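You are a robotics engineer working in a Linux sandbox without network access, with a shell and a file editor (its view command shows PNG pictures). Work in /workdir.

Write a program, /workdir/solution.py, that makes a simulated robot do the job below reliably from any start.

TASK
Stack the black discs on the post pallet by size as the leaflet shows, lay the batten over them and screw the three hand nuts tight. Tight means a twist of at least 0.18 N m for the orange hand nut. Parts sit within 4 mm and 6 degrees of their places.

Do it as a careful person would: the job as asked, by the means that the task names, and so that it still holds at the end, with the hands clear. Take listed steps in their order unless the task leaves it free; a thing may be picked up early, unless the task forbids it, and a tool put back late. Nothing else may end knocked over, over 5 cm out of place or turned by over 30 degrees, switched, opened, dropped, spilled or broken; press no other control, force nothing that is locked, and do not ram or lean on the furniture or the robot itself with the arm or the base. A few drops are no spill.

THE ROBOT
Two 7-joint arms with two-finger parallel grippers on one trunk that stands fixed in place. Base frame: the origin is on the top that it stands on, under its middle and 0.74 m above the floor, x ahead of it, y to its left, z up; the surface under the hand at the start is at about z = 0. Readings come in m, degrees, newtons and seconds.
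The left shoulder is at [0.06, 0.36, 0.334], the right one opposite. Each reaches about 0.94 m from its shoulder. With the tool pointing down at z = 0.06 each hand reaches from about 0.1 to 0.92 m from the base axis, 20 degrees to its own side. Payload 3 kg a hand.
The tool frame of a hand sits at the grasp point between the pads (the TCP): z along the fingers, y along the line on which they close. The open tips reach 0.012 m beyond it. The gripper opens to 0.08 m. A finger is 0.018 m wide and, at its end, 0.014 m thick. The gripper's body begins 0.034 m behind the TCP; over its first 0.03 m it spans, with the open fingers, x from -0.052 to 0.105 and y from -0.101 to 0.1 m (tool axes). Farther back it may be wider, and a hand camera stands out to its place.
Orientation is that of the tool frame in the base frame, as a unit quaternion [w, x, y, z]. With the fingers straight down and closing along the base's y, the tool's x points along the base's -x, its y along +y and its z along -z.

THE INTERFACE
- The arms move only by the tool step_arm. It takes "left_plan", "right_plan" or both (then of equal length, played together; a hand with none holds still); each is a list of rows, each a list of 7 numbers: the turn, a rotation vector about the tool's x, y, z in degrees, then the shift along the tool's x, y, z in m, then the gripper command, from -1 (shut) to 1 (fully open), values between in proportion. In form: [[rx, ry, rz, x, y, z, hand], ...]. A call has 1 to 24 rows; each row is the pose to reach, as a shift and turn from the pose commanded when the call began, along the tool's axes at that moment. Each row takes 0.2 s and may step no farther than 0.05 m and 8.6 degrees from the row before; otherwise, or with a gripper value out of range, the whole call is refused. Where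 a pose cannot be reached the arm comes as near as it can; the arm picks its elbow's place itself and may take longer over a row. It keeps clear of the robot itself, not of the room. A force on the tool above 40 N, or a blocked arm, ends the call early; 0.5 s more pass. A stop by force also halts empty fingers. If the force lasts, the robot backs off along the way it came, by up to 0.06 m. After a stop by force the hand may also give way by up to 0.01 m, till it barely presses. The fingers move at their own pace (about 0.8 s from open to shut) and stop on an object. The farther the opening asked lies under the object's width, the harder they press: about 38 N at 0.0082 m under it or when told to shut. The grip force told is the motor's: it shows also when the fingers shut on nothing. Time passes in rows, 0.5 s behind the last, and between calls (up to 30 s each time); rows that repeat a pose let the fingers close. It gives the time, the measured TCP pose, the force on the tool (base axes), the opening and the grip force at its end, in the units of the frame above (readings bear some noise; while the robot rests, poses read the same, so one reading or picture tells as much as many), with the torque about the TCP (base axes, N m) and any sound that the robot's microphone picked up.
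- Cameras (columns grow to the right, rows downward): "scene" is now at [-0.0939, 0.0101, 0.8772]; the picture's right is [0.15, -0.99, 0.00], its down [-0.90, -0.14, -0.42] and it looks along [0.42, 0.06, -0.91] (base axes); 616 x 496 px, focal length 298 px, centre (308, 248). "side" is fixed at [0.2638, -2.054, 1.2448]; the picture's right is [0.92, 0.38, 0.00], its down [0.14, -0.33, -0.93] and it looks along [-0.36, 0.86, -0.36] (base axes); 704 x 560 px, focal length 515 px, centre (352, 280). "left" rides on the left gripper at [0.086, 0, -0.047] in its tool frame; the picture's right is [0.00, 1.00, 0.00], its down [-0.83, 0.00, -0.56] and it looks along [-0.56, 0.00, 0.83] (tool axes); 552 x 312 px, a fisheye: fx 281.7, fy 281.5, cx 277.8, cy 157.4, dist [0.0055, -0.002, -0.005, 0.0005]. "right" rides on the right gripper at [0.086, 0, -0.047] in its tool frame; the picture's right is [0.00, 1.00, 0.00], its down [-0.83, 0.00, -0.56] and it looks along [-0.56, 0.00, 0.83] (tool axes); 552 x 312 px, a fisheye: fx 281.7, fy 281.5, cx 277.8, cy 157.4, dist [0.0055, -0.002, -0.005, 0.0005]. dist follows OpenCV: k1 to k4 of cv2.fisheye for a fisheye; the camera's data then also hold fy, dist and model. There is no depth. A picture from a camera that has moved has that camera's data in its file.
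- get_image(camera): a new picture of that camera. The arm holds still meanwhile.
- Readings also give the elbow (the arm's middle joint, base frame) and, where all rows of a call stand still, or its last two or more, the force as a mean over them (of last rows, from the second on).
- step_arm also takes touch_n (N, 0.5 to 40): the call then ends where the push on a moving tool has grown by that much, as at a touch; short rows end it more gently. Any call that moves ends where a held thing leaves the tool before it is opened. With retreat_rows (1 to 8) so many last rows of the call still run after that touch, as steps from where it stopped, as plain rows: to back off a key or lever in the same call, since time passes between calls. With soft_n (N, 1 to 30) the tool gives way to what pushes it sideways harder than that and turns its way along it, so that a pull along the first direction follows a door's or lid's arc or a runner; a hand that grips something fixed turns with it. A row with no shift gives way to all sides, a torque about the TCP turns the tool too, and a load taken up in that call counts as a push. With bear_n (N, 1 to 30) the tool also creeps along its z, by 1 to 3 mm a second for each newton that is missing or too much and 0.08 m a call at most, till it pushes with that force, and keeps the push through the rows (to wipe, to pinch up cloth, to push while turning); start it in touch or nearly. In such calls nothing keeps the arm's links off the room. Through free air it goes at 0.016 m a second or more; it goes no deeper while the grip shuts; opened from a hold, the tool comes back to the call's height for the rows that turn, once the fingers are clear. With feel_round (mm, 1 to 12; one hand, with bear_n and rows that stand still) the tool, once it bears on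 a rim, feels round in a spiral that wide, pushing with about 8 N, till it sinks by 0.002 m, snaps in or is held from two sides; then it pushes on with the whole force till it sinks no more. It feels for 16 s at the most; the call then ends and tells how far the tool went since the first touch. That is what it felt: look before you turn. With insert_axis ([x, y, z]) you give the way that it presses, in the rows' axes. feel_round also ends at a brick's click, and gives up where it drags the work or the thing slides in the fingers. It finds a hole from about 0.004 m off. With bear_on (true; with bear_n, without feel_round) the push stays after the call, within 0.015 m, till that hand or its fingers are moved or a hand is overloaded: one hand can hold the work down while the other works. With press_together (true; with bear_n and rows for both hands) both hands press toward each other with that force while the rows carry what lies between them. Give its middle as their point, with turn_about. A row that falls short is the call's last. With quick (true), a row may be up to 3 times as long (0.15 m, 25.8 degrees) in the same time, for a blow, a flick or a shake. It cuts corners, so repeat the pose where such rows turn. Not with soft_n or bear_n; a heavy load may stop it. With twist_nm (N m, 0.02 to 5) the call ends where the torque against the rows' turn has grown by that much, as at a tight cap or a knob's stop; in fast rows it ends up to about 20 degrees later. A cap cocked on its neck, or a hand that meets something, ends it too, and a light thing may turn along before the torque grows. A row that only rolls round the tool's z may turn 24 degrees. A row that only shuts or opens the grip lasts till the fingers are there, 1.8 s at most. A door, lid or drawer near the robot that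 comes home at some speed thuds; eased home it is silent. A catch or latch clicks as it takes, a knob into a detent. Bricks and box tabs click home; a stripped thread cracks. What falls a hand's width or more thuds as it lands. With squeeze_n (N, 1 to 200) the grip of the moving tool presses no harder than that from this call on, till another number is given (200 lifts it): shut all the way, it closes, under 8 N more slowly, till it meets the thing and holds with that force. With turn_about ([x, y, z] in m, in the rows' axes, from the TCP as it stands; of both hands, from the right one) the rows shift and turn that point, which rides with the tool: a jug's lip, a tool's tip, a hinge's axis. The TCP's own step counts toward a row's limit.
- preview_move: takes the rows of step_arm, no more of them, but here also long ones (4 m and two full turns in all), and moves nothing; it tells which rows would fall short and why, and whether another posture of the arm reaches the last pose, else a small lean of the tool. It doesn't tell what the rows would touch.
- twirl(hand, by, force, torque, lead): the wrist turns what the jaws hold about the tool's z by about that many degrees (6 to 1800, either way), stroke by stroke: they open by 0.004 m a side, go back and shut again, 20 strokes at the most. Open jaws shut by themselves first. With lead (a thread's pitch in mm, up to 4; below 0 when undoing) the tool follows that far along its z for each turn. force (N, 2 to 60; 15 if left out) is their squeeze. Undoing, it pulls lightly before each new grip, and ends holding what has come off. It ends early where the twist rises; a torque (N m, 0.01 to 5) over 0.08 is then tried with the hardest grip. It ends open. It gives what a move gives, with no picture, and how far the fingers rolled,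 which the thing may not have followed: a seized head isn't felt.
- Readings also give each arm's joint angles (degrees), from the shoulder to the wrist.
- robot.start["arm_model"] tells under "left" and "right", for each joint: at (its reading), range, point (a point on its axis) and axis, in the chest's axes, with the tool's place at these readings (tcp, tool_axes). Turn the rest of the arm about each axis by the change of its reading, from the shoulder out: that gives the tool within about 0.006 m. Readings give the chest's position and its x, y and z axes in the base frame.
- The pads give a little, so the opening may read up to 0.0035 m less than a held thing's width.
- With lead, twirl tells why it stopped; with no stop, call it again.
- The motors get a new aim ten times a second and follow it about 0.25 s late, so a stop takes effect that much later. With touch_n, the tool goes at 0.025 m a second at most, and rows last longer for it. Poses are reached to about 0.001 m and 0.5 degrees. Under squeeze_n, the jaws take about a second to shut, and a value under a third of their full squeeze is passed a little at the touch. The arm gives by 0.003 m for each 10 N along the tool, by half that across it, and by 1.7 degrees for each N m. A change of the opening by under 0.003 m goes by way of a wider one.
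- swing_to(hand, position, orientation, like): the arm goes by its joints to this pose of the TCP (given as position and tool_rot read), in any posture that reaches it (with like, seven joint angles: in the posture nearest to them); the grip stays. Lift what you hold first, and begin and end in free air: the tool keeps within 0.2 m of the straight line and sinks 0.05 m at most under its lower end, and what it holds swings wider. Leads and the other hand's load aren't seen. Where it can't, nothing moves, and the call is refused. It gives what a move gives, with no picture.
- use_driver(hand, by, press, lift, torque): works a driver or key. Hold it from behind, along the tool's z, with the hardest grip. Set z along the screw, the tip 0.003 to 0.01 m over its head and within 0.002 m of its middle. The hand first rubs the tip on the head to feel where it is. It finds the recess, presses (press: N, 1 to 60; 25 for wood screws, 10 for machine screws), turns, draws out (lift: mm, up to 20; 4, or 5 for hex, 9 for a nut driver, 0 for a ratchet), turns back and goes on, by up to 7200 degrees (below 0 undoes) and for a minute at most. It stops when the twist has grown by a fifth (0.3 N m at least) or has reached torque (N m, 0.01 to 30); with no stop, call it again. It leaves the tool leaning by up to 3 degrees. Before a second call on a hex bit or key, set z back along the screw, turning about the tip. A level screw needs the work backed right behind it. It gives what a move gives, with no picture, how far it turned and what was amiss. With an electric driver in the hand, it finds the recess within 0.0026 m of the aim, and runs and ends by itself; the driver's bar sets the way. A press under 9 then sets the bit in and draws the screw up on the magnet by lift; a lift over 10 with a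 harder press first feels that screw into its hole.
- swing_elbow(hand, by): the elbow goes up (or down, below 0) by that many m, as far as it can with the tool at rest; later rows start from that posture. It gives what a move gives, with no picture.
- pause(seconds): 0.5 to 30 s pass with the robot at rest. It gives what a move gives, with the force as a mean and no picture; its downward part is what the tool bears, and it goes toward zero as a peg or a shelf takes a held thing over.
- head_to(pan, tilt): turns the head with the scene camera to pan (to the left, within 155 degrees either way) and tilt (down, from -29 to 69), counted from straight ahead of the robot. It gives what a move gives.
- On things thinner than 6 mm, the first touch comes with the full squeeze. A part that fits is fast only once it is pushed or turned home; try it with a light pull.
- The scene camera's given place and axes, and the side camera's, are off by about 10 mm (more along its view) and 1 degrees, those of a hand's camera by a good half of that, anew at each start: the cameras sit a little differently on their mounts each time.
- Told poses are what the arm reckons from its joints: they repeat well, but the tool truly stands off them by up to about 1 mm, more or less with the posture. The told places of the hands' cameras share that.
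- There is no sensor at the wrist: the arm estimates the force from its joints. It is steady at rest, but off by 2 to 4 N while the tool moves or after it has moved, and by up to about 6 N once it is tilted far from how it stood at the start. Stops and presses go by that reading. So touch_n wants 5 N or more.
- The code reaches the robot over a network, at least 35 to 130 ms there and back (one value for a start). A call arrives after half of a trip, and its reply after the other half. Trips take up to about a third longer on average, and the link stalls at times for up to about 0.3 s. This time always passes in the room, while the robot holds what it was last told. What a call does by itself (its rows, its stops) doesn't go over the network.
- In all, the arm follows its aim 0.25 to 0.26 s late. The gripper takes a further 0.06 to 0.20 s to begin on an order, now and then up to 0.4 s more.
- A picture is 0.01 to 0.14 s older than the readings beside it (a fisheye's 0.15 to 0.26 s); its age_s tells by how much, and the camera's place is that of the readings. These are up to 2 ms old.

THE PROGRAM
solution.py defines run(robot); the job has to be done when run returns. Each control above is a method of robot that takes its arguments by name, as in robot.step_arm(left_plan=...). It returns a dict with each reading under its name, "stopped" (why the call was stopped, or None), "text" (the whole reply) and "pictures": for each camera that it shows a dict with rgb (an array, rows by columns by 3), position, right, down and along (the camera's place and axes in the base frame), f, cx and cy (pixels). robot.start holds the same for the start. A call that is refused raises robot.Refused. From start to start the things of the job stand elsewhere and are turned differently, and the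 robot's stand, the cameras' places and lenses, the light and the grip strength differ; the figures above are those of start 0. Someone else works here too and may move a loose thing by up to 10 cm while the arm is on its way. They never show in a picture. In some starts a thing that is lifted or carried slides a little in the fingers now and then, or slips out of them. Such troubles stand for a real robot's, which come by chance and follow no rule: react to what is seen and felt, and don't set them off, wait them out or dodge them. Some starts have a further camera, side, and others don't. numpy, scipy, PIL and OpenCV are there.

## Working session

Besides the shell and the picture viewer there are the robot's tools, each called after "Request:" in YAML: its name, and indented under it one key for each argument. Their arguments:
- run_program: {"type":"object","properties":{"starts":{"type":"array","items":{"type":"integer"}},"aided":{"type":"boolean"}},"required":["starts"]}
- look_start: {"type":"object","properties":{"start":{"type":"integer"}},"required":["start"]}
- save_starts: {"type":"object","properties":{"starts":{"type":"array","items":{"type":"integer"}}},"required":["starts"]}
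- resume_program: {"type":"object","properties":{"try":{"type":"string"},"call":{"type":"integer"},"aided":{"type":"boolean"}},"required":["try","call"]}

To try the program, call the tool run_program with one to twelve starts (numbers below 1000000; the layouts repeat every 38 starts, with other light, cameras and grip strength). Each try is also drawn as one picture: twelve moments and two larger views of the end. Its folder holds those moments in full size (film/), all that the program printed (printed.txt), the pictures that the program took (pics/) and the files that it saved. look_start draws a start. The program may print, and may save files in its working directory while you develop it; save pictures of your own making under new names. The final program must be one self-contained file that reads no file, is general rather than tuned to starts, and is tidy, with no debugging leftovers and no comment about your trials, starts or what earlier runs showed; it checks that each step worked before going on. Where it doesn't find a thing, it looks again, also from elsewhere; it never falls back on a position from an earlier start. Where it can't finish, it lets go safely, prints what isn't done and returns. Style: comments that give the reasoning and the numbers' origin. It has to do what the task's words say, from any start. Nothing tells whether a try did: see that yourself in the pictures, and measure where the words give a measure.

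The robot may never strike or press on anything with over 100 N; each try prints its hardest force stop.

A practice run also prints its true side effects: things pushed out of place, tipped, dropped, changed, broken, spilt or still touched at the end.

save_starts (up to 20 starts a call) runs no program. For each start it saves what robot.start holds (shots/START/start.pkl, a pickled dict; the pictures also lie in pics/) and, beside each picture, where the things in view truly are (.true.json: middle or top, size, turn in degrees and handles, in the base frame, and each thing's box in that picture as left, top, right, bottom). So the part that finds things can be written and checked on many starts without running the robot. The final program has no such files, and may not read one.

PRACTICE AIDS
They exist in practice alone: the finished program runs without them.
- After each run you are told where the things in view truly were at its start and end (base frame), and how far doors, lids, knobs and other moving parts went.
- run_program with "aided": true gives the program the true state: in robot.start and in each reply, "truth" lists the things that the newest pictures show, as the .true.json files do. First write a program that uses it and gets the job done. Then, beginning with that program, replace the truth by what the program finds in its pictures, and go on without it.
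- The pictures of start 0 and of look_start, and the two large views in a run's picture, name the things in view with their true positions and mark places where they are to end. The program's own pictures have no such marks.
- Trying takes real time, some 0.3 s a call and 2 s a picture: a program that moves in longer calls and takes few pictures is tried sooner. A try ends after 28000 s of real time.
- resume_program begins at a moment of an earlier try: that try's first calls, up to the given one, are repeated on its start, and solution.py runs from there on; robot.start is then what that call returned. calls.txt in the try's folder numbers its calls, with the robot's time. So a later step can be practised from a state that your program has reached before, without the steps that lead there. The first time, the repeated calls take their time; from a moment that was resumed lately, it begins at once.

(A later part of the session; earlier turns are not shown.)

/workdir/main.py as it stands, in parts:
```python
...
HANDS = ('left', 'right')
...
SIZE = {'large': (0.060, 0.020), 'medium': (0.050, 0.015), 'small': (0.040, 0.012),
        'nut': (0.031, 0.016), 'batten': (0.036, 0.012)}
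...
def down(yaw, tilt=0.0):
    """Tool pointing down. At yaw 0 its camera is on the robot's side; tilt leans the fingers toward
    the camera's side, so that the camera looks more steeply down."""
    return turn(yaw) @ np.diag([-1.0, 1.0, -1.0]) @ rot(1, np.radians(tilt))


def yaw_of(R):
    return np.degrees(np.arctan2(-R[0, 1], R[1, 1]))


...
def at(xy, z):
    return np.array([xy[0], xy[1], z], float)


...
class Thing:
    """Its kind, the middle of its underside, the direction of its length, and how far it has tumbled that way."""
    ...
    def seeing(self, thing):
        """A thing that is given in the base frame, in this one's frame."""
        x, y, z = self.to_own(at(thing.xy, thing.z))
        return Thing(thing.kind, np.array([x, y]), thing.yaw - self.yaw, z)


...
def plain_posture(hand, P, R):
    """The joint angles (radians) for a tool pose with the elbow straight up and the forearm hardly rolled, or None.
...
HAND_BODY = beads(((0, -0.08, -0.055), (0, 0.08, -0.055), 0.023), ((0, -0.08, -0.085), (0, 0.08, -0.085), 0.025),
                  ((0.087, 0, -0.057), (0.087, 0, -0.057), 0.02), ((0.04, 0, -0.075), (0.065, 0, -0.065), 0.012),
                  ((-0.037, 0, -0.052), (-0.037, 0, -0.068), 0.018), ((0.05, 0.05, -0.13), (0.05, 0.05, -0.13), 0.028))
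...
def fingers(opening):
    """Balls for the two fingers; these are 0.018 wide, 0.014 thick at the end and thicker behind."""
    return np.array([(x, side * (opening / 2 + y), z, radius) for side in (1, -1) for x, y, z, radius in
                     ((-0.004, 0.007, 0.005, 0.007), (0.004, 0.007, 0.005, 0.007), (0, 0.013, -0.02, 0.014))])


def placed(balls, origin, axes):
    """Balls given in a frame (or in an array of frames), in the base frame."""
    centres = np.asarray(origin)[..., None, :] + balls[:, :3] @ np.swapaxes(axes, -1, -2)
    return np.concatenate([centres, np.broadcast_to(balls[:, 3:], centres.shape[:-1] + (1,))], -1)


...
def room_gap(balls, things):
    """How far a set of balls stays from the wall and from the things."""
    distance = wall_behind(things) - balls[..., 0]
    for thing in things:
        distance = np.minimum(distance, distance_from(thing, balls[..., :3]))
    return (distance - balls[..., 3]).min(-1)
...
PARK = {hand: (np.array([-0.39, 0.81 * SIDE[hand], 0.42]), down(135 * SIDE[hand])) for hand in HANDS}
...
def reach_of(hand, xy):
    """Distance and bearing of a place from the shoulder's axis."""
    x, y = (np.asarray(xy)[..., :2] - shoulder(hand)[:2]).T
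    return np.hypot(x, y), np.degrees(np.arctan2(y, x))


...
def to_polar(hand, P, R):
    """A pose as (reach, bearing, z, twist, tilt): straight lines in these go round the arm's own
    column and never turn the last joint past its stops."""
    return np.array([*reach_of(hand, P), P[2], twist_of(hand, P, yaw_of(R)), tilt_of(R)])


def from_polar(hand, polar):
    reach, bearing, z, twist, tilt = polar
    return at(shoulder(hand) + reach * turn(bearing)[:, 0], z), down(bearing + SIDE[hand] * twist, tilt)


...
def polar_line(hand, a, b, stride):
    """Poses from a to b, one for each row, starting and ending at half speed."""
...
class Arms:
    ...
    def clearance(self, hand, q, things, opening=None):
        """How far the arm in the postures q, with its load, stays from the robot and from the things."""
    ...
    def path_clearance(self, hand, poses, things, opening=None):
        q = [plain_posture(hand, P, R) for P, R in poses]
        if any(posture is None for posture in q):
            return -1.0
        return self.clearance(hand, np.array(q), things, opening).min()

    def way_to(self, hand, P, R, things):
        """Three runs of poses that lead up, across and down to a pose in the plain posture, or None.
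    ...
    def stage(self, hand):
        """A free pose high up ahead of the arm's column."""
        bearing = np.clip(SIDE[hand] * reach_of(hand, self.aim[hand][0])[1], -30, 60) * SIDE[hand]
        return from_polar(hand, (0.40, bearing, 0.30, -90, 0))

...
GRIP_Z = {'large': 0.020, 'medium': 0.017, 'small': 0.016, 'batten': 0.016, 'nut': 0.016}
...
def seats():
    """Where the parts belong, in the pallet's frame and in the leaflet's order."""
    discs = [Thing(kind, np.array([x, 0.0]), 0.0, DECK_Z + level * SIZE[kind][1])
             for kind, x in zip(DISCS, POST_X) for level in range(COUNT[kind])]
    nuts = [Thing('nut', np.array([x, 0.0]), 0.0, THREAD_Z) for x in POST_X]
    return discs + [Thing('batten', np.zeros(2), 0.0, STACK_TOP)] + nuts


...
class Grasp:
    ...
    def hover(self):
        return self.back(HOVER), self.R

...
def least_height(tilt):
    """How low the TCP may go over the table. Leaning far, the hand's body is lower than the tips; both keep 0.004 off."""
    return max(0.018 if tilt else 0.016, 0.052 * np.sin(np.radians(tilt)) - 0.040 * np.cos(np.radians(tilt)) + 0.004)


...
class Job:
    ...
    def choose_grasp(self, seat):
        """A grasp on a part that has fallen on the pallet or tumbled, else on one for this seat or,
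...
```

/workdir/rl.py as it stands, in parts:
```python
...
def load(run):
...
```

```bash
cd /workdir && sed -n 260,500p src/h_job.py; cat src/i_run.py; cat dev_log.py dev_run.py dev_drop.py
```

```text
        return arms.way_to(hand, over, R, things) if fits else None

    def let_go(self, clear_z):
        """Opens the fingers by 0.006 a side and draws them up."""
        hand = self.held.hand
        self.arms.grip(hand, self.held.width + 0.012)
        self.held, self.arms.load[hand] = None, NO_LOAD
        if not self.arms.rise(hand, clear_z):
            raise Setback('the %s hand did not come free' % hand)

    def set_down(self):
        """Sets the held part down on a free spot, if possible on one from where it can go on the pallet."""
        grasp, arms = self.held, self.arms
        seat = next(seat for seat in seats() if seat.kind == grasp.part.kind)
        spots = self.free_spots(self.table.hands_for(seat))
        handy = (spot for spot in spots[:3] + spots[3:150:7] if self.final_grasp([grasp.part_at(*spot)], seat))
        for P, R in chain(handy, spots):
            way = self.way_to_spot(P, R)
            if way:
                arms.go(grasp.hand, way)
                arms.lower(grasp.hand, P[2], GENTLY)        # a part that has slid touches down early
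                self.table.loose.append(replace(grasp.part_at(*arms.pose(grasp.hand)), z=0.0))
                self.let_go(P[2] + HOVER)
                return
        raise Setback('there is no free spot to set a part down')

    def fetch(self, seat):
        """Takes a part for a seat in hand. One that lies awkwardly is first shifted to a better spot."""
        for _ in range(8):
            grasp = self.choose_grasp(seat)
            self.pick(grasp)
            if self.held and self.held.final:
                return
            if self.held:
                self.set_down()
            if grasp.part.lean > 20:         # there is no telling how it has come to lie
                self.table.loose.pop()
                self.table.find_strays(self.table.survey())
        raise Setback('it could not be brought within reach')

    # ---- Putting on ----

    def slide_in_hand(self, shot):
        """How far the held part shows off its place along the pads; 0 if it does not show well."""
        part = self.held.part_at(*shot.pose)
        sighting = sight_part(shot, part, shot.clear_of())
        if sighting.likeness < 0.55:
            return 0.0
        # Of a round part, only the rim toward the camera shows well; its rounded edge draws it in by 0.001.
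        rim = 0 if part.kind == 'batten' else sighting.swell + (SIZE[sighting.part.kind][0] - SIZE[part.kind][0]) / 2 + 0.001
        return (sighting.part.xy - part.xy) @ shot.pose[1][:2, 0] + rim

    def put_on(self, seat):
        """Threads the held part on its post and lets go as low as the hand can get."""
        arms, table, grasp = self.arms, self.table, self.held
        hand, grip_z = grasp.hand, grasp.P[2] - grasp.part.z
        shot = table.look_over(hand, seat, grasp)
        # A slide downward looks like one sideways, so a part that has slid is gripped anew.
        slide = self.slide_in_hand(shot)
        if abs(slide) > 0.002 and self.setbacks < 3:
            raise Setback('it has slid in the fingers')
        target, R = table.pallet.carrying(seat), arms.aim[hand][1]
        poses = []
        for R in (down(target.yaw), down(target.yaw + 180)) if seat.kind == 'batten' else (R,):
            xy = target.xy - grasp.part_at(np.zeros(3), R).xy - np.clip(slide, -0.002, 0.002) / 2 * R[:2, 0]
            if can_twist(hand, xy, yaw_of(R)):
                poses.append((at(xy, POST_TOP + grip_z + 0.008), R))
        pose = first_roomy(poses, lambda pose: arms.path_clearance(hand, [pose], [table.leaflet]))
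        if pose is None:
            raise Setback('the %s hand cannot bring it over the posts' % hand)
        table.move(hand, *pose)
        arms.settle(hand, pose[0][:2])
        # A jolt of the joints may pass for a touch, so the hand tries twice before it feels round for the post.
        entered = any(arms.lower(hand, POST_TOP + grip_z - 0.007, GENTLY) for _ in range(2) if self.holds(grasp))
        if not entered and self.holds(grasp):
            arms.note(hand, self.robot.step_arm(**{hand + '_plan': [[0, 0, 0, 0, 0, 0, -1]] * 3}, bear_n=6, feel_round=4))
            entered = arms.pose(hand)[0][2] < POST_TOP + grip_z - 0.004
        # A nut is taken down till it meets the thread.
        end_z = max(LOWEST_Z, seat.z + grip_z + (-0.002 if seat.kind == 'nut' else 0.001))
        if entered and arms.pose(hand)[0][2] > end_z:
            arms.lower(hand, end_z, GENTLY if seat.kind == 'nut' else 0.004)
        if not self.holds(grasp):
            raise Setback('it slipped from the fingers')
        if not entered:
            raise Setback('it did not go on the post')
        self.let_go(OVER_Z)
        arms.straighten(hand)

    def recover(self):
        """Ends with empty hands in the plain posture, whatever happened; a part still held is set down."""
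        arms = self.arms
        if self.held and not self.holds(self.held):
            arms.load[self.held.hand], self.held = NO_LOAD, None
        for hand in HANDS:
            if arms.jaws[hand] == 0 and not (self.held and self.held.hand == hand):
                arms.grip(hand, arms.opening(hand) + 0.012)
            z = arms.aim[hand][0][2]
            if z < OVER_Z - 0.01:
                arms.rise(hand, OVER_Z if z > 0.075 else 0.062)
        if self.held:
            self.set_down()
        for hand in HANDS:
            arms.straighten(hand)

    def look_at(self, seat):
        """A shot from over a seat. After a setback the hands take turns."""
        hands = self.table.hands_for(seat)
        if not hands:
            raise Setback('neither hand can work over the pallet')
        hand = hands[(self.setbacks > 2) * self.setbacks % len(hands)]
        self.arms.jaws[hand] = max(self.arms.jaws[hand], NUT_OPENING)
        return hand, self.table.look_over(hand, seat)

    def mount(self, seat):
        """Puts a part in its seat, and checks that it is there."""
        table = self.table
        if self.setbacks or not any(part.kind == seat.kind for part in table.loose):
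            self.recover()
            there = table.shows(self.look_at(seat)[1], seat)
            shots = table.survey()
            # A part that is gone from the table is on the post if it shows there, or was felt going on.
            if table.missing(seat.kind) > 0 and (there or self.threaded is seat):
                table.mounted.append(seat)
                return
            table.find_strays(shots)
        self.threaded = None
        self.fetch(seat)
        self.put_on(seat)
        self.threaded = seat
        if not table.shows(self.look_at(seat)[1], seat):
            raise Setback('it does not show on its post')
        table.mounted.append(seat)

    # ---- Screwing ----

    def stroke_range(self, hand, xy):
        """The widest range of twists through which the hand can turn over a post: (first, degrees)."""
        twists = np.arange(TWIST_RANGE[0] + 10, TWIST_RANGE[1] - 9, 10)[::-SIDE[hand]]
        best, run = [], []
        for twist in twists:
            pose = from_polar(hand, (*reach_of(hand, xy), SEATED_Z + GRIP_Z['nut'], twist, 0))
            run = run + [twist] if self.arms.path_clearance(hand, [pose], [self.table.leaflet]) > 0.012 else []
            best = max(best, run, key=len)
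        if len(best) < 7:
            raise Setback('there is no room to turn the hand')
        return best[0], abs(best[-1] - best[0])

    def screw(self, hand, seat, *phases):
        """Goes down to a nut and turns it stroke by stroke. Each phase is (degrees, degrees a row, squeeze)."""
        arms, table = self.arms, self.table
        xy = table.pallet.carrying(seat).xy
        first, span = self.stroke_range(hand, xy)
        P, R = from_polar(hand, (*reach_of(hand, xy), seat.z + GRIP_Z['nut'], first, 0))
        arms.jaws[hand] = NUT_OPENING
        table.move(hand, at(P, POST_TOP + 0.026), R)
        arms.settle(hand, xy)
        if not arms.lower(hand, P[2]):
            raise Setback('the fingers met something on their way down')
        wound = 0
        for degrees, step, squeeze in phases:
            while degrees > 0:
                if wound:
                    arms.roll(hand, -wound, 24, NUT_OPENING)
                # After whole sixths of a turn the pads meet the lobes as before, and do not twist the nut.
                wound = min(degrees, min(span, 20 * step) // 60 * 60)
                sink = min(PITCH * wound / 360, seat.z - SEATED_Z)
                turned = arms.roll(hand, wound, step, 0.0, sink, squeeze_n=squeeze)
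                seat.z -= sink * turned / wound
                degrees -= wound
                if turned < wound - 15:
                    raise Setback('the hand was stopped while turning')
                if not -0.006 < arms.opening(hand) - SIZE['nut'][0] < 0.003:
                    raise Setback('the nut is not between the fingers')
        arms.grip(hand, NUT_OPENING)
        arms.rise(hand, OVER_Z)
        arms.straighten(hand)

    def run_down(self, seat):
        """Spins a nut down its thread and turns it on to the batten."""
        if self.setbacks:
            self.recover()
        free = round((seat.z - SEATED_Z) / PITCH * 6 - 1) * 60
        self.screw(self.look_at(seat)[0], seat, (free, *SPINNING), (120, *TIGHTENING))

    def nut_yaw(self, shot, seat):
        """How a nut that is down on the batten is turned against the pallet; good to a degree."""
        sighting = self.table.sight_seat(shot, seat)
        if sighting is None:
            raise Setback('it does not show down on the batten')
        return self.table.pallet.seeing(sighting.part).yaw

    def tighten(self, seat):
        """Turns a nut on till it stands still and the pads slip round it."""
        if self.setbacks:
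            self.recover()
        hand, shot = self.look_at(seat)
        if self.setbacks > 1:                # it may be further up than was counted
            self.screw(hand, seat, (480, *SPINNING))
            shot = self.table.look_over(hand, seat)
        yaw = self.nut_yaw(shot, seat)
        for _ in range(6):
            # The lobes repeat every 60 degrees, so a nut that follows this stroke shows turned by 30.
            self.screw(hand, seat, (90, *TIGHTENING))
            before, yaw = yaw, self.nut_yaw(self.table.look_over(hand, seat), seat)
            if abs(wrap(yaw - before, 60)) < 8:
                return
        raise Setback('it does not get tight')

    # ---- The whole ----

    def persist(self, name, step, *arguments):
        """Tries a step till it works. Returns whether it did."""
        for self.setbacks in range(TRIES):
            try:
                step(*arguments)
                return True
            except (Setback, self.robot.Refused) as trouble:
                print('%s: %s' % (name, trouble))
        return False

    def begin(self):
        """Gets both hands up and out of the way, and finds everything."""
        for hand in HANDS:                   # up, and in from the wall
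            self.arms.rise(hand, PARK[hand][0][2])
            P = self.arms.aim[hand][0]
            self.arms.straight(hand, P - (max(P[0] - 0.48, 0), 0, 0))
        for hand in HANDS:
            self.table.park(hand)
        self.table.find_all(2 if self.setbacks else 1)

    def finish(self):
        """Leaves the hands empty and clear of the work."""
        self.recover()
        for hand in HANDS:
            self.table.park(hand)


def run(robot):
    job = Job(robot)
    places = seats()
    nuts = places[-3:]
    steps = [('find the pallet and the parts', job.begin)]
    steps += [('put on ' + name_of(seat), job.mount, seat) for seat in places]
    # All nuts are down before any is checked: each one presses the batten, which may ease the others.
    steps += [('screw down ' + name_of(seat), job.run_down, seat) for seat in nuts]
    steps += [('tighten ' + name_of(seat), job.tighten, seat) for seat in nuts]
    while steps and job.persist(*steps[0]):
        steps.pop(0)
    job.persist('clear the hands', job.finish)
    print('Not done: %s, and the %d steps after it.' % (steps[0][0], len(steps) - 1) if steps else 'Done.')
import pickle,time as _t
np.set_printoptions(precision=4, suppress=True, linewidth=200)
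class Logged:
    """dev wrapper: logs every call"""
    def __init__(s,robot):
        s.r=robot; s.start=robot.start; s.Refused=robot.Refused; s.f=open('log.txt','w'); s.n=0; s.t=0
    def say(s,*x): print('   #',*x,file=s.f,flush=True)
    def __getattr__(s,name):
        def call(**kw):
            h=kw.get('hand') or kw.get('camera') or ('left' if 'left_plan' in kw else 'right')
            short={k:(len(v) if k.endswith('plan') else v) for k,v in kw.items() if k not in('position','orientation','like','hand','camera')}
            t0=_t.time()
            try: r=getattr(s.r,name)(**kw)
            except s.Refused as e:
                print('REFUSED',name,h,np.array(kw.get('position',[])),np.array(kw.get('like',[])).round(),e,file=s.f,flush=True); raise
            s.n+=1; print('[%.1f]'%(_t.time()-t0),end=' ',file=s.f)
            if h+'_position' in r:
                print(s.n,round(r['time'],1),name,h[0],short,np.array(r[h+'_position']),'F',r[h+'_contact_force'],'w',r[h+'_opening'],np.array(r[h+'_joint angles']).round().astype(int),r['stopped'] or '',r.get('sound') or '',file=s.f,flush=True)
                if name=='twirl' or 'feel_round' in kw or 'twist_nm' in kw or 'sound' in r['text'] or 'short' in r['text']: s.say(' | '.join(l[:200] for l in [] ) + ' | '.join(l for l in r['text'].split('\n') if not l.startswith(('left_','right_','chest','head','time','stopped'))),r[h+'_wrist_torque'])
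            else: print(s.n,name,h[0],file=s.f,flush=True)
            return r
        return call


_run=run
def run(robot):
    R=Logged(robot); META=[]; out=open('out.txt','w'); last={}
    def say(*x): print(R.n,'%.0f'%last.get('t',0),*x,file=out,flush=True); R.say(*x)
    def after(cls,name,fn):
        old=getattr(cls,name)
        def new(*a,**k):
            r=old(*a,**k); fn(r,*a); return r
        setattr(cls,name,new)
    gi=R.__getattr__('get_image')
    def get_image(**k):
        r=gi(**k); last['r']=r; return r
    R.get_image=get_image
    def shot(sh,t,h):
        last['t']=t.arms.reading['time']; p=last['r']['pictures'][h]
        META.append(dict(n=R.n,h=h,pic={k:v for k,v in p.items() if k!='rgb'},pose=sh.pose,opening=t.arms.opening(h),mount=sh.mount.copy(),truth=last['r'].get('truth'),
             things=[(o.kind,o.xy,o.yaw,o.z) for o in t.things()],mounted=[(o.kind,o.xy,o.yaw,o.z) for o in t.mounted]))
        pickle.dump(META,open('meta.pkl','wb'))
    after(Table,'shoot',shot)
    def found(r,t,*a):
        pickle.dump((t.prints,t.mounts),open('prints.pkl','wb')); say('pallet',t.pallet.xy,round(t.pallet.yaw,1),'leaflet',t.leaflet.xy)
    after(Table,'find_all',found)
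    after(Table,'list_parts',lambda r,t,s: say('missing',[t.missing(k) for k in COUNT],[(p.kind,p.xy) for p in t.loose if p.z]))
    after(Table,'find_strays',lambda r,t,s: say('strays',[t.missing(k) for k in COUNT],[(p.kind,p.middle().round(3),round(p.lean)) for p in t.loose if p.lean]))
    g=globals(); ap=align_print; sp=sight_part
    def align(*a):
        r=ap(*a); last['like']=max(r[0],last.get('like',0)); last['was']=last.get('was') or a[1]; return r
    g['align_print']=align
    def loc(r,t,h,*a):
        w=last.pop('was'); say('  locate',h[0],'%.2f'%last.pop('like'),'shift',((t.pallet.xy-w.xy)*1000).round(1),'%.1f'%(t.pallet.yaw-w.yaw),'yaw %.1f'%t.pallet.yaw)
    after(Table,'locate_pallet',loc)
    def sight(sh,guess,clear):
        r=sp(sh,guess,clear); last['s']='%s d%s sw%.1f like%.2f view%.2f'%(r.part.kind,((r.part.xy-guess.xy)*1000).round(1),r.swell*1000,r.likeness,r.in_view); return r
    g['sight_part']=sight
    op=Job.pick
    def pick(j,gr):
        say('pick',gr.hand,gr.part.kind,gr.part.xy,to_polar(gr.hand,gr.P,gr.R).round(2),'final' if gr.final else 'shift','lean %d -> %s'%(gr.part.lean,np.round(gr.levelling())) if gr.part.lean else '')
        try: op(j,gr)
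        finally: say('  seen',last.get('s'),'w',j.arms.opening(gr.hand),'F',j.arms.reading[gr.hand+'_grip_force'])
    Job.pick=pick
    after(Job,'slide_in_hand',lambda r,j,s: say('  slide %.1f'%(r*1000),last['s']))
    after(Table,'shows',lambda r,t,s,seat: say('  shows',name_of(seat),r,'' if seat.kind in DISCS else last['s']))
    after(Job,'nut_yaw',lambda r,j,sh,seat: say('  nut',name_of(seat)[15:],'yaw %.1f'%(r%60),last['s'],'z %.4f'%seat.z))
    import builtins
    def pr(*x,**k):
        if not k: say('PRINT',*x)
        builtins.print(*x,**k)
    g['print']=pr
    _run(R)


def _run(robot):
    job = Job(robot); job.persist('begin', job.begin); t, a = job.table, job.arms
    rng = np.random.default_rng(int(abs(t.pallet.xy[0]) * 1e5))
    places = seats()
    drop = [places[i] for i in rng.choice(12, 3, replace=False)] + [places[i] for i in rng.choice([13, 14, 15], 2, replace=False)]
    put_on = Job.put_on
    def dropping(job, seat):
        if seat not in drop: return put_on(job, seat)
        drop.remove(seat); h = job.held.hand
        xy = t.pallet.carrying(seat).xy + rng.choice([0.004, 0.008, 0.015, 0.03, 0.05, 0.07]) * turn(rng.uniform(0, 360))[:2, 0]
        t.move(h, at(xy, rng.choice([0.16, 0.19])), down(t.yaws_over(h, seat)[0]))
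        job.let_go(0.16); robot.pause(seconds=2); T = robot.get_image(camera=h)['truth']; t.shoot(h)
        T = [(u['name'][:6], t.pallet.to_own(u['centre']).round(3).tolist(), u['tilt']) for u in T if u['name'][:2] == name_of(seat).replace('the nut', 'or')[:2]]
        T = [u for u in T if min(norm(np.subtract(u[1][:2], (x, 0))) for x in POST_X) > 0.004 and not any(norm(t.pallet.to_base(u[1])[:2] - p.xy) < 0.005 for p in t.loose)]
        raise Setback('DROP %s' % T)
    Job.put_on = dropping
    print(all(job.persist(name_of(seat), job.mount, seat) for seat in places))
    job.persist('fin', job.finish)
```

```bash
cd /workdir && cat t36.py; echo ------; cat t37.py; echo -----; cat fake.py; cat rl.py; cat ed.py
```

```text
from t32 import *
class R0:
    Refused=KeyError
    def __init__(s,n): s.start=pickle.load(open(f'shots/{n}/start.pkl','rb'))
M,ns,base,truth=case(10); j=Job(R0(10)); T=j.table; T.pallet,T.leaflet=base
p=Thing('nut',np.array([0.471,-0.489]),0,0.016,180.); T.loose=[p]; g=j.any_grasp(p); h=g.hand; a=j.arms
a.aim[h]=a.stage(h); a.jaws[h]=g.opening
s,e=to_polar(h,*a.aim[h]),to_polar(h,*g.hover()); print(s,e)
e2=e.copy(); e2[2]=0.16
for P,R in polar_line(h,s,e2,0.045)+polar_line(h,e2,e,0.045): q=plain_posture(h,P,R); print(to_polar(h,P,R).round(2),None if q is None else (np.degrees(q).round(),a.clearance(h,q[None],T.things()).round(3)))
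------
from main import *
import pickle,sys
W=pickle.load(open('world.pkl','rb'))
FL=beads(((0,0,-0.237),(0,0,-0.137),0.047))
def best(part,things,mode):
    r,h=SIZE[part.kind][0]/2,SIZE[part.kind][1]
    yaws=np.arange(0,360,15 if mode=='old' else 7.5); tilts=(0,15,-15,30,-25,40,45,50,55) if mode=='old' else range(-25,56,10)
    P=[];R=[]
    for t in tilts:
        z=part.z+(max(GRIP_Z[part.kind],least_height(t)) if mode!='drag' else h+0.012*np.cos(np.radians(t))+0.009*abs(np.sin(np.radians(t))))
        offs=[(0,0)] if mode=='old' else [(0,0),(0.008,0),(-0.008,0)] if mode=='dense' else [(r-0.004,0),(-r+0.004,0),(0,r),(0,-r)]
        for y in yaws:
            for o in offs: P.append(at(part.xy,z)+down(y)@(o[0]-(0.012*np.sin(np.radians(t)) if mode=='drag' else 0),o[1],0)); R.append(down(y,t))
    P,R=np.array(P),np.array(R)
    return np.minimum(room_gap(placed(np.concatenate([HAND_BODY,FL]),P,R),things),room_gap(placed(fingers(0 if mode=='drag' else 2*r+0.008),P,R),things)+0.005).max()
n,kind=int(sys.argv[1]),sys.argv[2]
pal,leaf=[Thing(*t) for t in W[n][:2]]; mounted=[pal.carrying(s) for s in seats()[:13 if kind=='nut' else 11]]
tall=[pal,leaf]+[m for m in mounted if m.z>0.07]
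print(n,kind,'gap',leaf.xy[0]-0.0965-pal.xy[0])
for y in np.arange(0.2,-0.001,-0.0125):
    rows=['','','']
    for x in np.arange(-0.19,0.191,0.019):
        xy=pal.to_base([x,y,0])[:2]; ondeck=abs(x)<0.15 and abs(y)<0.07
        p=Thing(kind,xy,0,DECK_Z*ondeck)
        bad=room_gap(part_balls(p),[pal,leaf]+[m for m in mounted if m.kind in DISCS])<-0.0005
        for i,mode in enumerate(('old','dense','drag')):
            if bad: rows[i]+=' '; continue
            b=best(p,tall,mode); rows[i]+='.' if b>0.007 else 'o' if b>0.002 else '#'
    print('%.3f'%y,' | '.join(rows))
-----
import sys,pickle,time,io,contextlib,traceback
import os; os.environ['OMP_NUM_THREADS']=os.environ['OPENBLAS_NUM_THREADS']='1'
exec(open('main.py').read()); TRIES=int(os.environ.get('T',3))
np.set_printoptions(precision=3,suppress=True,linewidth=200)
W=pickle.load(open('world.pkl','rb'))
class Refused(Exception): pass
class Fake:
    Refused=Refused
    def __init__(s,n,trouble=0,seed=0):
        T=[Thing(k,xy.copy(),y) for k,xy,y in W[n]]; s.pal,s.leaf,s.parts=T[0],T[1],T[2:]; s.on=[]; s.rng=np.random.default_rng(n+1000*seed); s.trouble=trouble
        st=pickle.load(open(f'shots/{n}/start.pkl','rb')); s.q={h:np.radians(st[h+'_joint angles']) for h in HANDS}
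        s.pose={h:link_frames(h,s.q[h])[-1] for h in HANDS}; s.w={h:0.08 for h in HANDS}; s.held=None; s.t=0; s.calls=0; s.pics=0; s.tq=0; s.ang={}; s.ev=[]; s.room=(1,''); s.start=s.read()
    def read(s,stopped=None):
        r={'stopped':stopped,'time':s.t,'text':''}
        for h in HANDS:
            x,y,z,w=Rotation.from_matrix(s.pose[h][1]).as_quat(); r.update({h+'_position':s.pose[h][0].tolist(),h+'_tool_rot':[w,x,y,z],h+'_opening':s.w[h],h+'_joint angles':np.degrees(s.q[h]).tolist(),h+'_wrist_torque':[0,0,s.tq]})
        return r
    def pause(s,seconds): s.t+=seconds; return s.read()
    def get_image(s,camera): s.pics+=1; return {'pictures':{camera:None}}
    def check(s,h,what):
        links=np.concatenate(arm_balls(h,s.q[h])[2:]); T=[s.pal,s.leaf]+s.parts+s.on
        tips=placed(fingers(s.w[h]),*s.pose[h]); T2=[t for t in T if distance_from(t,s.pose[h][0])>0.025 or t.kind=='leaflet']
        if s.held and s.held.hand==h and s.held.part not in s.on: tips=np.concatenate([tips,part_balls(s.held.part_at(*s.pose[h]))]); T2=[t for t in T2 if s.pose[h][0][2]>0.16 or s.pose[h][0][2]<0.08 or t.kind=='leaflet']
        for g,n in ((robot_gap(h,s.q[h],s.q[OTHER[h]]),'robot'),(room_gap(links,T if s.pose[h][0][2]>0.105 or s.pose[h][0][2]<0.09 else [s.leaf]),'links'),(room_gap(tips,T2),'tips')):
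            if g<s.room[0]: s.room=(g,n+' '+what+' t=%d'%s.t+str(s.pose[h][0]))
    def shove(s,t):
        for _ in range(200):
            n=replace(t,xy=t.xy+s.rng.uniform(0.04,0.1)*turn(s.rng.uniform(0,360))[:2,0],yaw=t.yaw+s.rng.uniform(-20,20),z=0.0)
            b=part_balls(n) if t.kind!='pallet' else placed(beads(*[((-.13,y,.017),(.13,y,.017),.02) for y in(-.05,0,.05)]),at(n.xy,0),turn(n.yaw))
            if room_gap(b,[o for o in [s.pal,s.leaf]+s.parts if o is not t])>0.004 and gap(b,FEET)>0.03 and 0.02<n.xy[0]<0.62 and abs(n.xy[1])<0.68:
                if t.kind=='pallet':
                    for o in s.on: m=n.carrying(t.seeing(o)); o.xy,o.yaw=m.xy,m.yaw
                t.xy,t.yaw,t.z=n.xy,n.yaw,0.0; return True
    def step_arm(s,touch_n=None,twist_nm=None,**kw):
        h='left' if 'left_plan' in kw else 'right'; rows=np.array(kw[h+'_plan']); P0,R0=s.pose[h]; s.calls+=1; s.t+=0.6; prev=np.zeros(7)
        assert 1<=len(rows)<=24
        for row in rows:
            da=angle_between(*[Rotation.from_rotvec(r[:3],degrees=True).as_matrix() for r in(prev,row)])
            assert norm(row[3:6]-prev[3:6])<=0.05 and da<=(24.001 if not row[:2].any() else 8.6),(row,prev); prev=row
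        for row in rows:
            P,R=P0+R0@row[3:6],R0@Rotation.from_rotvec(row[:3],degrees=True).as_matrix(); s.t+=0.2
            w=(row[6]+1)*0.04; p,r=s.pose[h]
            if s.held and s.held.hand==h:
                g=s.held; part=g.part_at(P,R)
                if w>0.001:
                    s.t+=0.4; s.held=None; s.tq=0; s.w[h]=w
                    if g.part not in s.on:
                        part=g.part_at(p,r); own=s.pal.seeing(part)
                        if part.z>0.03:
                            assert min(norm(own.xy-(x,0)) for x in POST_X)<0.002,own
                            if part.kind in DISCS: part.z=DECK_Z+sum(o.kind==part.kind for o in s.on)*SIZE[part.kind][1]
                            s.on.append(part)
                        else: assert abs(part.z)<0.002,part; s.parts.append(part); s.ev.append(part.kind[0]+h[0].upper()+'%d'%to_polar(h,p,r)[4].round())
                elif g.part in s.on:
                    a0=s.ang.get(g.part,0); a=s.ang[g.part]=min(2200,a0+wrap(yaw_of(r)-yaw_of(R))); g.part.z=max(SEATED_Z,THREAD_Z-a/360*PITCH); g.part.yaw-=a-a0
                elif part.kind=='nut' and P[2]>0.1 and part.z<THREAD_Z and P[2]<p[2]-1e-6 and touch_n: return s.read('touch')
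                elif s.rng.random()<s.trouble*0.002 and P[2]>0.04:
                    part=g.part_at(p,r)
                    if s.shove(part): s.parts.append(part); s.held=None; s.w[h]=0; s.ev.append('DROP'); return s.read('lost')
            elif w<0.001 and s.w[h]>0.001:
                s.t+=0.8; c=[t for t in s.parts+s.on if distance_from(t,P-0.008*UP)<0.007]; s.w[h]=0
                if c:
                    c[-1].xy=c[-1].xy+R[:2,1]*(R[:2,1]@(P[:2]-c[-1].xy)); s.held=Grasp(h,c[-1],P,R,0,0); s.w[h]=SIZE[c[-1].kind][0]-0.001
                    if c[-1] in s.parts: s.parts.remove(c[-1])
            else: s.w[h]=w
            q=plain_posture(h,P,R)
            if q is None: s.ev.append('SHORT'); return s.read()
            s.q[h]=q; s.pose[h]=(P,R); s.check(h,'row')
        if s.rng.random()<s.trouble*0.004 and s.pose[h][0][2]>0.15 and s.parts:
            t=s.pal if s.rng.random()<0.2 else s.parts[s.rng.integers(len(s.parts))]
            if s.shove(t): s.ev.append('MOVE-'+t.kind[0])
        return s.read()
    def swing_to(s,hand,position,orientation,like):
        q0=s.q[hand]; s.t+=2.5; s.calls+=1
        for q in np.linspace(q0,np.radians(like),5): s.q[hand]=q; s.pose[hand]=link_frames(hand,q)[-1]; s.check(hand,'swing')
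        w,x,y,z=orientation; s.pose[hand]=(np.array(position),Rotation.from_quat([x,y,z,w]).as_matrix())
        return s.read()
class Shot:
    def __init__(s,pic,pose,opening,mount): s.pose,s.mount=pose,mount
    def clear_of(s,*a): pass
def told_mount(*a): return np.zeros(6)
def search_rings(*a): return 1,replace(F.pal),0
def find_leaflet(*a): return replace(F.leaf)
def calibrate(shots,p):
    Y=[yaw_of(s.pose[1]) for s in shots if s.pose[0][2]<0.3]
    if len(Y)<4 or np.ptp(np.unwrap(Y,period=360))<170: F.ev.append('cal'+str(np.round(Y)))
    return replace(F.pal),shots
def learn_print(*a): pass
def bodies_of(t): return []
def find_parts(shot,hid,z=0): return [Sighting(replace(t),0,1,1,.4) for t in F.parts if z==0]
def align_print(shot,p,*a): return 1,replace(F.pal)
def count_discs(shot,xy,kind): return sum(t.kind==kind for t in F.on)
def sight_part(shot,g,clear):
    c=[t for t in F.parts+F.on+([F.held.part_at(*shot.pose)] if F.held else []) if norm(at(t.xy-g.xy,t.z-g.z))<0.008]
    return Sighting(replace(c[-1],yaw=g.yaw+wrap(c[-1].yaw-g.yaw,180)),0,1,1,.1) if c else Sighting(g,0,0,1,.1)
def right_way_up(shot,nut): return nut
def fit_part(shot,g,*a): return sight_part(shot,g,0)
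def find_stray(*a): pass
import os
if os.environ.get('V'):
    _pick=Job.pick
    def pick(s,g):
        print('  pick',g.hand,g.part.kind,g.part.xy,to_polar(g.hand,g.P,g.R),'final' if g.final else '',file=sys.stderr); _pick(s,g)
    Job.pick=pick
    _go=Arms.go
    def go(s,h,way):
        if way is None: print('  NOWAY',h,to_polar(h,*s.aim[h]),[f.name for f in traceback.extract_stack()][-6:],file=sys.stderr)
        _go(s,h,way)
    Arms.go=go
if __name__=='__main__':
    trouble,seed=float(sys.argv[1]),int(sys.argv[2])
    for n in map(int,sys.argv[3:]):
        F=Fake(n,trouble,seed); t0=time.time(); o=io.StringIO()
        try:
            with contextlib.redirect_stdout(o): run(F)
        except Exception: o.write(traceback.format_exc()[-700:])
        print(n,'sim %d calls %d pics %d cpu %d on %d'%(F.t,F.calls,F.pics,time.time()-t0,len(F.on)),np.round(list(F.ang.values())),'room %.3f %s'%F.room,' '.join(F.ev),'|',o.getvalue().strip().replace('\n',' / ').replace('put on ','').replace('the ','')[:300],flush=True)
from main import *
import pickle,json,glob,os
from PIL import Image
np.set_printoptions(precision=4, suppress=True, linewidth=200)
def load(run):
    M=pickle.load(open(run+'/meta.pkl','rb')); prints,mounts=pickle.load(open(run+'/prints.pkl','rb'))
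    out={}
    files=sorted((f for f in glob.glob(run+'/pics/*.png') if not os.path.basename(f).startswith('000')),key=lambda f:int(os.path.basename(f).split('_')[0]))
    for m,f in zip(M,files):
        m['file']=f; m['T']=[Thing(*t) for t in m['things']]; m['M']=[Thing(*t) for t in m['mounted']]
        m['shot']=(lambda m: lambda: Shot(dict(m['pic'],rgb=np.array(Image.open(m['file']).convert('RGB'))),m['pose'],m['opening'],mounts[m['h']]))(m)
        out[m['n']]=m
    return out,prints
def edit(p,*pairs):
    s=open(p).read()
    for a,b in pairs:
        if isinstance(a,tuple):
            i=s.index(a[0]); k=s.index(a[1],i) if a[1] else len(s); s=s[:i]+b+s[k:]
        else:
            assert a in s,(p,a); s=s.replace(a,b)
    open(p,'w').write(s)
```

```bash
cd /workdir && for s in 3 58 12 8; do echo "== $s"; grep -n "PRINT\|strays\|missing" runs/031_start$s/out.txt | tail -14 | cut -c1-220; done
```

```text
== 3
152:962 1659 PRINT the nut on the small post: it is no longer where it was
155:995 1713 missing [0, 0, 0, 0, 1] []
156:1024 1764 missing [0, 0, 0, 0, 1] []
157:1037 1788 strays [0, 0, 0, 0, 0] [('nut', array([0.545, 0.024, 0.007]), 3)]
158:1037 1788 PRINT the nut on the small post: there is no room to grip it
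161:1077 1880 missing [0, 0, 0, 0, 1] []
162:1106 1928 missing [0, 0, 0, 0, 1] []
163:1125 1965 strays [0, 0, 0, 0, 0] [('nut', array([0.545, 0.024, 0.007]), 3)]
164:1125 1965 PRINT the nut on the small post: there is no room to grip it
167:1156 2026 missing [0, 0, 0, 0, 1] []
168:1185 2076 missing [0, 0, 0, 0, 1] []
169:1198 2097 strays [0, 0, 0, 0, 0] [('nut', array([0.545, 0.024, 0.007]), 2)]
170:1198 2097 PRINT the nut on the small post: there is no room to grip it
171:1198 2097 PRINT False
== 58
139:836 1765 PRINT small disc 5: it could not be brought within reach
142:877 1853 missing [0, 0, 0, 0, 0] [('small', array([ 0.3875, -0.0124]))]
143:877 1853 strays [0, 0, 0, 0, 0] []
160:1016 2237 PRINT small disc 5: it could not be brought within reach
163:1049 2302 missing [0, 0, 0, 0, 0] [('small', array([ 0.387 , -0.0119]))]
164:1049 2302 strays [0, 0, 0, 0, 0] []
181:1161 2609 PRINT small disc 5: it could not be brought within reach
184:1202 2695 missing [0, 0, 0, 0, 0] [('small', array([ 0.3871, -0.0125]))]
185:1202 2695 strays [0, 0, 0, 0, 0] []
202:1319 3001 PRINT small disc 5: it could not be brought within reach
205:1352 3069 missing [0, 0, 0, 0, 0] [('small', array([ 0.3875, -0.0126]))]
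206:1352 3069 strays [0, 0, 0, 0, 0] []
223:1488 3412 PRINT small disc 5: it could not be brought within reach
224:1488 3412 PRINT False
== 12
93:569 977 PRINT small disc 4: DROP [('small ', [0.115, 0.148, 0.006], 0)]
96:604 1030 missing [0, 0, 1, 0, 0] []
97:610 1041 PRINT small disc 4: no free way for the left hand
100:644 1098 missing [0, 0, 1, 0, 0] []
101:650 1110 PRINT small disc 4: no free way for the right hand
104:688 1176 missing [0, 0, 1, 0, 0] []
105:694 1187 PRINT small disc 4: no free way for the right hand
108:729 1245 missing [0, 0, 1, 0, 0] []
109:735 1256 PRINT small disc 4: no free way for the left hand
112:775 1326 missing [0, 0, 1, 0, 0] []
113:781 1336 PRINT small disc 4: no free way for the left hand
116:815 1394 missing [0, 0, 1, 0, 0] []
117:821 1405 PRINT small disc 4: no free way for the right hand
118:821 1405 PRINT False
== 8
141:1166 2509 PRINT medium disc 4: it could not be brought within reach
144:1200 2576 missing [0, 1, 0, 0, 0] []
145:1229 2624 missing [0, 1, -1, 0, 0] []
146:1241 2645 strays [0, 1, -1, 0, 0] []
147:1241 2645 PRINT medium disc 4: no such part is to be seen
150:1280 2714 missing [0, 1, 0, 0, 0] []
151:1309 2764 missing [0, 1, 0, 0, 0] []
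152:1328 2801 strays [0, 0, 0, 0, 0] [('medium', array([0.514, 0.201, 0.008]), 2)]
169:1448 3076 PRINT medium disc 4: it could not be brought within reach
172:1482 3141 missing [0, 1, 0, 0, 0] []
173:1511 3188 missing [0, 1, -1, 0, 0] []
174:1523 3210 strays [0, 1, -1, 0, 0] []
175:1523 3210 PRINT medium disc 4: no such part is to be seen
176:1523 3210 PRINT False
```

```bash
cd /workdir && cat > t38.py <<'E'
from rl import *
import sys,time
class R0:
    Refused=KeyError
    def __init__(s,n): s.start=pickle.load(open(f'shots/{n%38}/start.pkl','rb'))
def setup(n,run='031'):
    M,_=load(f'runs/{run}_start{n}'); m=M[max(M)]; j=Job(R0(n)); T=j.table
    T.pallet,T.leaflet=m['T'][:2]; T.mounted=m['M']; T.loose=m['T'][2:len(m['T'])-len(m['M'])]
    T.span=np.percentile([t.xy[1] for t in T.things()],(0,100))
    for h in HANDS: j.arms.aim[h]=PARK[h]
    return j,T
CASES={3:Thing('nut',np.array([0.545,0.024])),58:None,12:None,8:Thing('medium',np.array([0.514,0.201]))}
def case(n):
    j,T=setup(n); p=CASES[n]
    if n==58: p=[t for t in T.loose if t.z][0]
    elif n==12: p=min(T.loose,key=lambda t:norm(T.pallet.seeing(t).xy-(0.115,0.148)))
    else: T.loose=[t for t in T.loose if norm(t.xy-p.xy)>0.02]+[p]
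    return j,T,p
if __name__=='__main__':
  for n in CASES:
    j,T,p=case(n); print('==',n,T.pallet,T.leaflet,p,[ (h,np.round(reach_of(h,p.xy),2)) for h in HANDS])
    things=T.things(but=p); rows=[]
    for t in range(-25,56,10):
        for y in np.arange(0,360,7.5):
            for o in (0,0.008,-0.008):
                P=at(p.xy,p.z+max(GRIP_Z[p.kind],least_height(t)))+down(y)@(o,0,0); R=down(y,t)
                r=min(room_gap(placed(HAND_BODY,P,R),things),room_gap(placed(fingers(SIZE[p.kind][0]+0.008),P,R),things)+0.005)
                if r>0.001:
                    c=[j.arms.path_clearance(h,[(P,R)],things,SIZE[p.kind][0]+0.008) for h in HANDS]
                    rows.append((t,y,o,r,*c))
    rows=np.array(rows).reshape(-1,6); print(len(rows)); print(rows[np.argsort(-rows[:,4:].max(1))][:10])
E
python3 t38.py
```

```text
== 3 Thing(kind='pallet', xy=array([0.3812, 0.1008]), yaw=np.float64(-89.94617763221079), z=0.0, lean=0.0) Thing(kind='leaflet', xy=array([0.661, 0.064]), yaw=np.float64(-89.0), z=0.0, lean=0.0) Thing(kind='nut', xy=array([0.545, 0.024]), yaw=0.0, z=0.0, lean=0.0) [('left', array([  0.59, -34.71])), ('right', array([ 0.62, 38.37]))]
59
[[ -5.      22.5      0.008    0.0045   0.0047   0.0043]
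 [ -5.     345.       0.008    0.004    0.0039   0.0038]
 [ -5.      15.       0.008    0.0038   0.0038   0.0034]
 [ -5.       7.5      0.008    0.0032   0.003    0.0036]
 [ -5.     352.5      0.008    0.0033   0.0034   0.003 ]
 [ -5.       0.       0.008    0.0031   0.0031   0.0032]
 [ -5.     337.5      0.008    0.0019   0.0018   0.0016]
 [ 35.     217.5     -0.008    0.0027  -1.      -0.0089]
 [ 35.     210.      -0.008    0.012   -1.      -0.0138]
 [ 35.     210.       0.       0.0054  -1.      -0.0158]]
== 58 Thing(kind='pallet', xy=array([0.4239, 0.0147]), yaw=np.float64(-91.65502134699246), z=0.0, lean=0.0) Thing(kind='leaflet', xy=array([0.645, 0.051]), yaw=np.float64(-87.5), z=0.0, lean=0.0) Thing(kind='small', xy=array([ 0.3875, -0.0126]), yaw=np.float64(1.8988851012272317e-14), z=0.034, lean=0.0) [('left', array([  0.5 , -48.68])), ('right', array([ 0.48, 46.69]))]
78
[[ 15.     180.      -0.008    0.0101   0.0101  -1.    ]
 [ 15.     172.5     -0.008    0.0083   0.0092   0.0087]
 [ 15.     187.5     -0.008    0.0076   0.0075  -1.    ]
 [ 15.     187.5      0.       0.0073   0.0073  -1.    ]
 [  5.     247.5     -0.008    0.0068   0.007   -1.    ]
 [  5.     187.5     -0.008    0.0065   0.0064   0.0065]
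 [ 15.     180.       0.       0.0044   0.0038   0.0057]
 [ 15.     262.5     -0.008    0.0056   0.0055  -1.    ]
 [  5.     180.      -0.008    0.0043   0.0046   0.004 ]
 [ 15.     255.       0.       0.0037   0.004   -1.    ]]
== 12 Thing(kind='pallet', xy=array([0.2808, 0.2001]), yaw=np.float64(-90.22878117791446), z=0.0, lean=0.0) Thing(kind='leaflet', xy=array([0.555, 0.145]), yaw=np.float64(-91.0), z=0.0, lean=0.0) Thing(kind='nut', xy=array([0.0774, 0.1218]), yaw=np.float64(51.38958832460857), z=0.0, lean=0.0) [('left', array([  0.24, -85.82])), ('right', array([ 0.48, 87.93]))]
1150
[[ 15.     240.       0.008    0.0265   0.0264  -1.    ]
 [ 15.     277.5      0.008    0.0255   0.0256  -0.0089]
 [ 15.     247.5      0.008    0.0256   0.0255  -1.    ]
 [ 15.     255.       0.008    0.0251   0.0251  -0.0495]
 [ 15.     270.       0.008    0.0251   0.0251  -0.056 ]
 [ 15.     262.5      0.008    0.0249   0.0249  -0.0498]
 [ 15.     285.       0.008    0.0248   0.0248  -1.    ]
 [ 15.     277.5      0.       0.0248   0.0248  -0.0135]
 [ 15.     270.       0.       0.0247   0.0247  -0.0496]
 [ 15.     262.5      0.       0.0247   0.0247  -0.0543]]
== 8 Thing(kind='pallet', xy=array([0.4227, 0.0926]), yaw=np.float64(-88.55000038815331), z=0.0, lean=0.0) Thing(kind='leaflet', xy=array([0.647, 0.1  ]), yaw=np.float64(-97.5), z=0.0, lean=0.0) Thing(kind='medium', xy=array([0.514, 0.201]), yaw=0.0, z=0.0, lean=0.0) [('left', array([  0.48, -19.3 ])), ('right', array([ 0.72, 51.02]))]
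1
[[  5.     330.      -0.008    0.0021   0.0023   0.0024]]
```

```bash
cd /workdir && sed -i "s/    elif n==12: .*/    elif n==12: p=Thing('small',T.pallet.to_base([0.115,0.148,0])[:2]); T.loose.append(p)/" t38.py && cat > t39.py <<'E'
from t38 import *
j,T,p=case(12); a=j.arms
seat=seats()[10]
g=j.choose_grasp(seat); print(g.hand,g.part,g.final,to_polar(g.hand,g.P,g.R),yaw_of(g.R))
h=g.hand; a.aim[h]=a.stage(h); a.jaws[h]=g.opening
e=to_polar(h,*g.hover())
for z in np.arange(0.02,0.36,0.02):
    e[2]=z; P,R=from_polar(h,e); q=plain_posture(h,P,R); print('%.2f'%z,None if q is None else a.clearance(h,q[None],T.things()).round(3))
s=to_polar(h,*a.aim[h])
for z in (0.16,0.24):
  s[2]=e[2]=z
  print([a.path_clearance(h,[x],T.things()).round(3) for x in polar_line(h,s,e,0.045)])
print(a.way_to(h,*g.hover(),T.things()) is not None)
E
python3 t39.py
```

```text
left Thing(kind='small', xy=array([0.1941, 0.5702]), yaw=np.float64(3.076389632783336e-14), z=0.0, lean=0.0) False [  0.2493  57.4607   0.018  -42.4607  15.    ] 14.999999999999998
0.02 [0.015]
0.04 [0.027]
0.06 [0.044]
0.08 [0.043]
0.10 [0.042]
0.12 [0.041]
0.14 [0.042]
0.16 [0.043]
0.18 [0.045]
0.20 [0.047]
0.22 [0.05]
0.24 [0.054]
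0.26 [0.058]
0.28 [0.062]
0.30 [0.067]
0.32 [0.072]
0.34 [0.077]
[np.float64(0.075), np.float64(0.069), np.float64(0.064), np.float64(0.059), np.float64(0.055), np.float64(0.051), np.float64(0.048), np.float64(0.044), np.float64(0.043)]
[np.float64(0.082), np.float64(0.076), np.float64(0.072), np.float64(0.067), np.float64(0.064), np.float64(0.061), np.float64(0.058), np.float64(0.055), np.float64(0.054)]
True
```

```bash
cd /workdir && sed -n 88,104p runs/031_start12/out.txt | cut -c1-200; cat > t39.py <<'E'
from t38 import *
j,T,p=case(12); a=j.arms
seat=seats()[10]
T.loose=[t for t in T.loose if t.kind!='small' or t is p]
g=j.choose_grasp(seat); print(g.hand,g.part,g.final,to_polar(g.hand,g.P,g.R),yaw_of(g.R))
h=g.hand; a.aim[h]=a.stage(h); a.jaws[h]=g.opening
e=to_polar(h,*g.hover())
for z in np.arange(0.02,0.36,0.02):
    e[2]=z; P,R=from_polar(h,e); q=plain_posture(h,P,R); print('%.2f'%z,None if q is None else a.clearance(h,q[None],T.things()).round(3))
s=to_polar(h,*a.aim[h])
for z in (0.16,0.24):
  s[2]=e[2]=z
  print(np.round([a.path_clearance(h,[x],T.things()) for x in polar_line(h,s,e,0.045)],3))
print(a.way_to(h,*g.hover(),T.things()) is not None)
E
python3 t39.py
```

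```text
541 930   slide -0.0 small d[0.1 0.2] sw-1.0 like1.00 view0.65
548 941   locate l 0.97 shift [0.2 0.1] -0.1 yaw -90.2
548 941   shows small disc 3 True 
548 941 pick right small [ 0.2801 -0.005 ] [  0.42  58.2    0.02 -16.8    0.  ] final 
562 963   seen small d[-0.4 -0.5] sw-0.5 like0.99 view1.00 w 0.0387 F 34.3
569 977 PRINT small disc 4: DROP [('small ', [0.115, 0.148, 0.006], 0)]
573 980   locate r 0.96 shift [-0.6 -0.2] 0.3 yaw -89.9
573 980   shows small disc 4 False 
604 1030 missing [0, 0, 1, 0, 0] []
610 1041 PRINT small disc 4: no free way for the left hand
614 1051   locate l 0.97 shift [0.3 0.2] -0.2 yaw -90.2
614 1051   shows small disc 4 False 
644 1098 missing [0, 0, 1, 0, 0] []
650 1110 PRINT small disc 4: no free way for the right hand
658 1128   locate l 0.98 shift [ 0.2 -0.2] -0.0 yaw -90.2
658 1128   shows small disc 4 False 
688 1176 missing [0, 0, 1, 0, 0] []
right Thing(kind='small', xy=array([0.4284, 0.0845]), yaw=0.0, z=0.0, lean=0.0) False [  0.5773  50.3518   0.018  -99.6482  30.    ] 150.0
0.02 [-0.005]
0.04 [0.016]
0.06 [0.035]
0.08 [0.048]
0.10 [0.054]
0.12 [0.06]
0.14 [0.068]
0.16 [0.076]
0.18 [0.082]
0.20 [0.089]
0.22 [0.096]
0.24 [0.102]
0.26 [0.109]
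0.28 [0.117]
0.30 [0.123]
0.32 [0.13]
0.34 [0.139]
[ 0.079  0.082  0.084  0.087  0.089  0.092  0.094  0.093  0.07   0.05   0.033  0.019  0.009  0.001 -0.003 -0.003 -0.     0.006  0.018 -0.003 -0.031 -0.039 -0.026  0.     0.03   0.061  0.076]
[ 0.086  0.088  0.09   0.092  0.095  0.097  0.099  0.093  0.07   0.05   0.033  0.019  0.008  0.001 -0.003 -0.003  0.001  0.007  0.017  0.022 -0.002 -0.007  0.002  0.028  0.057  0.089  0.102]
True
```

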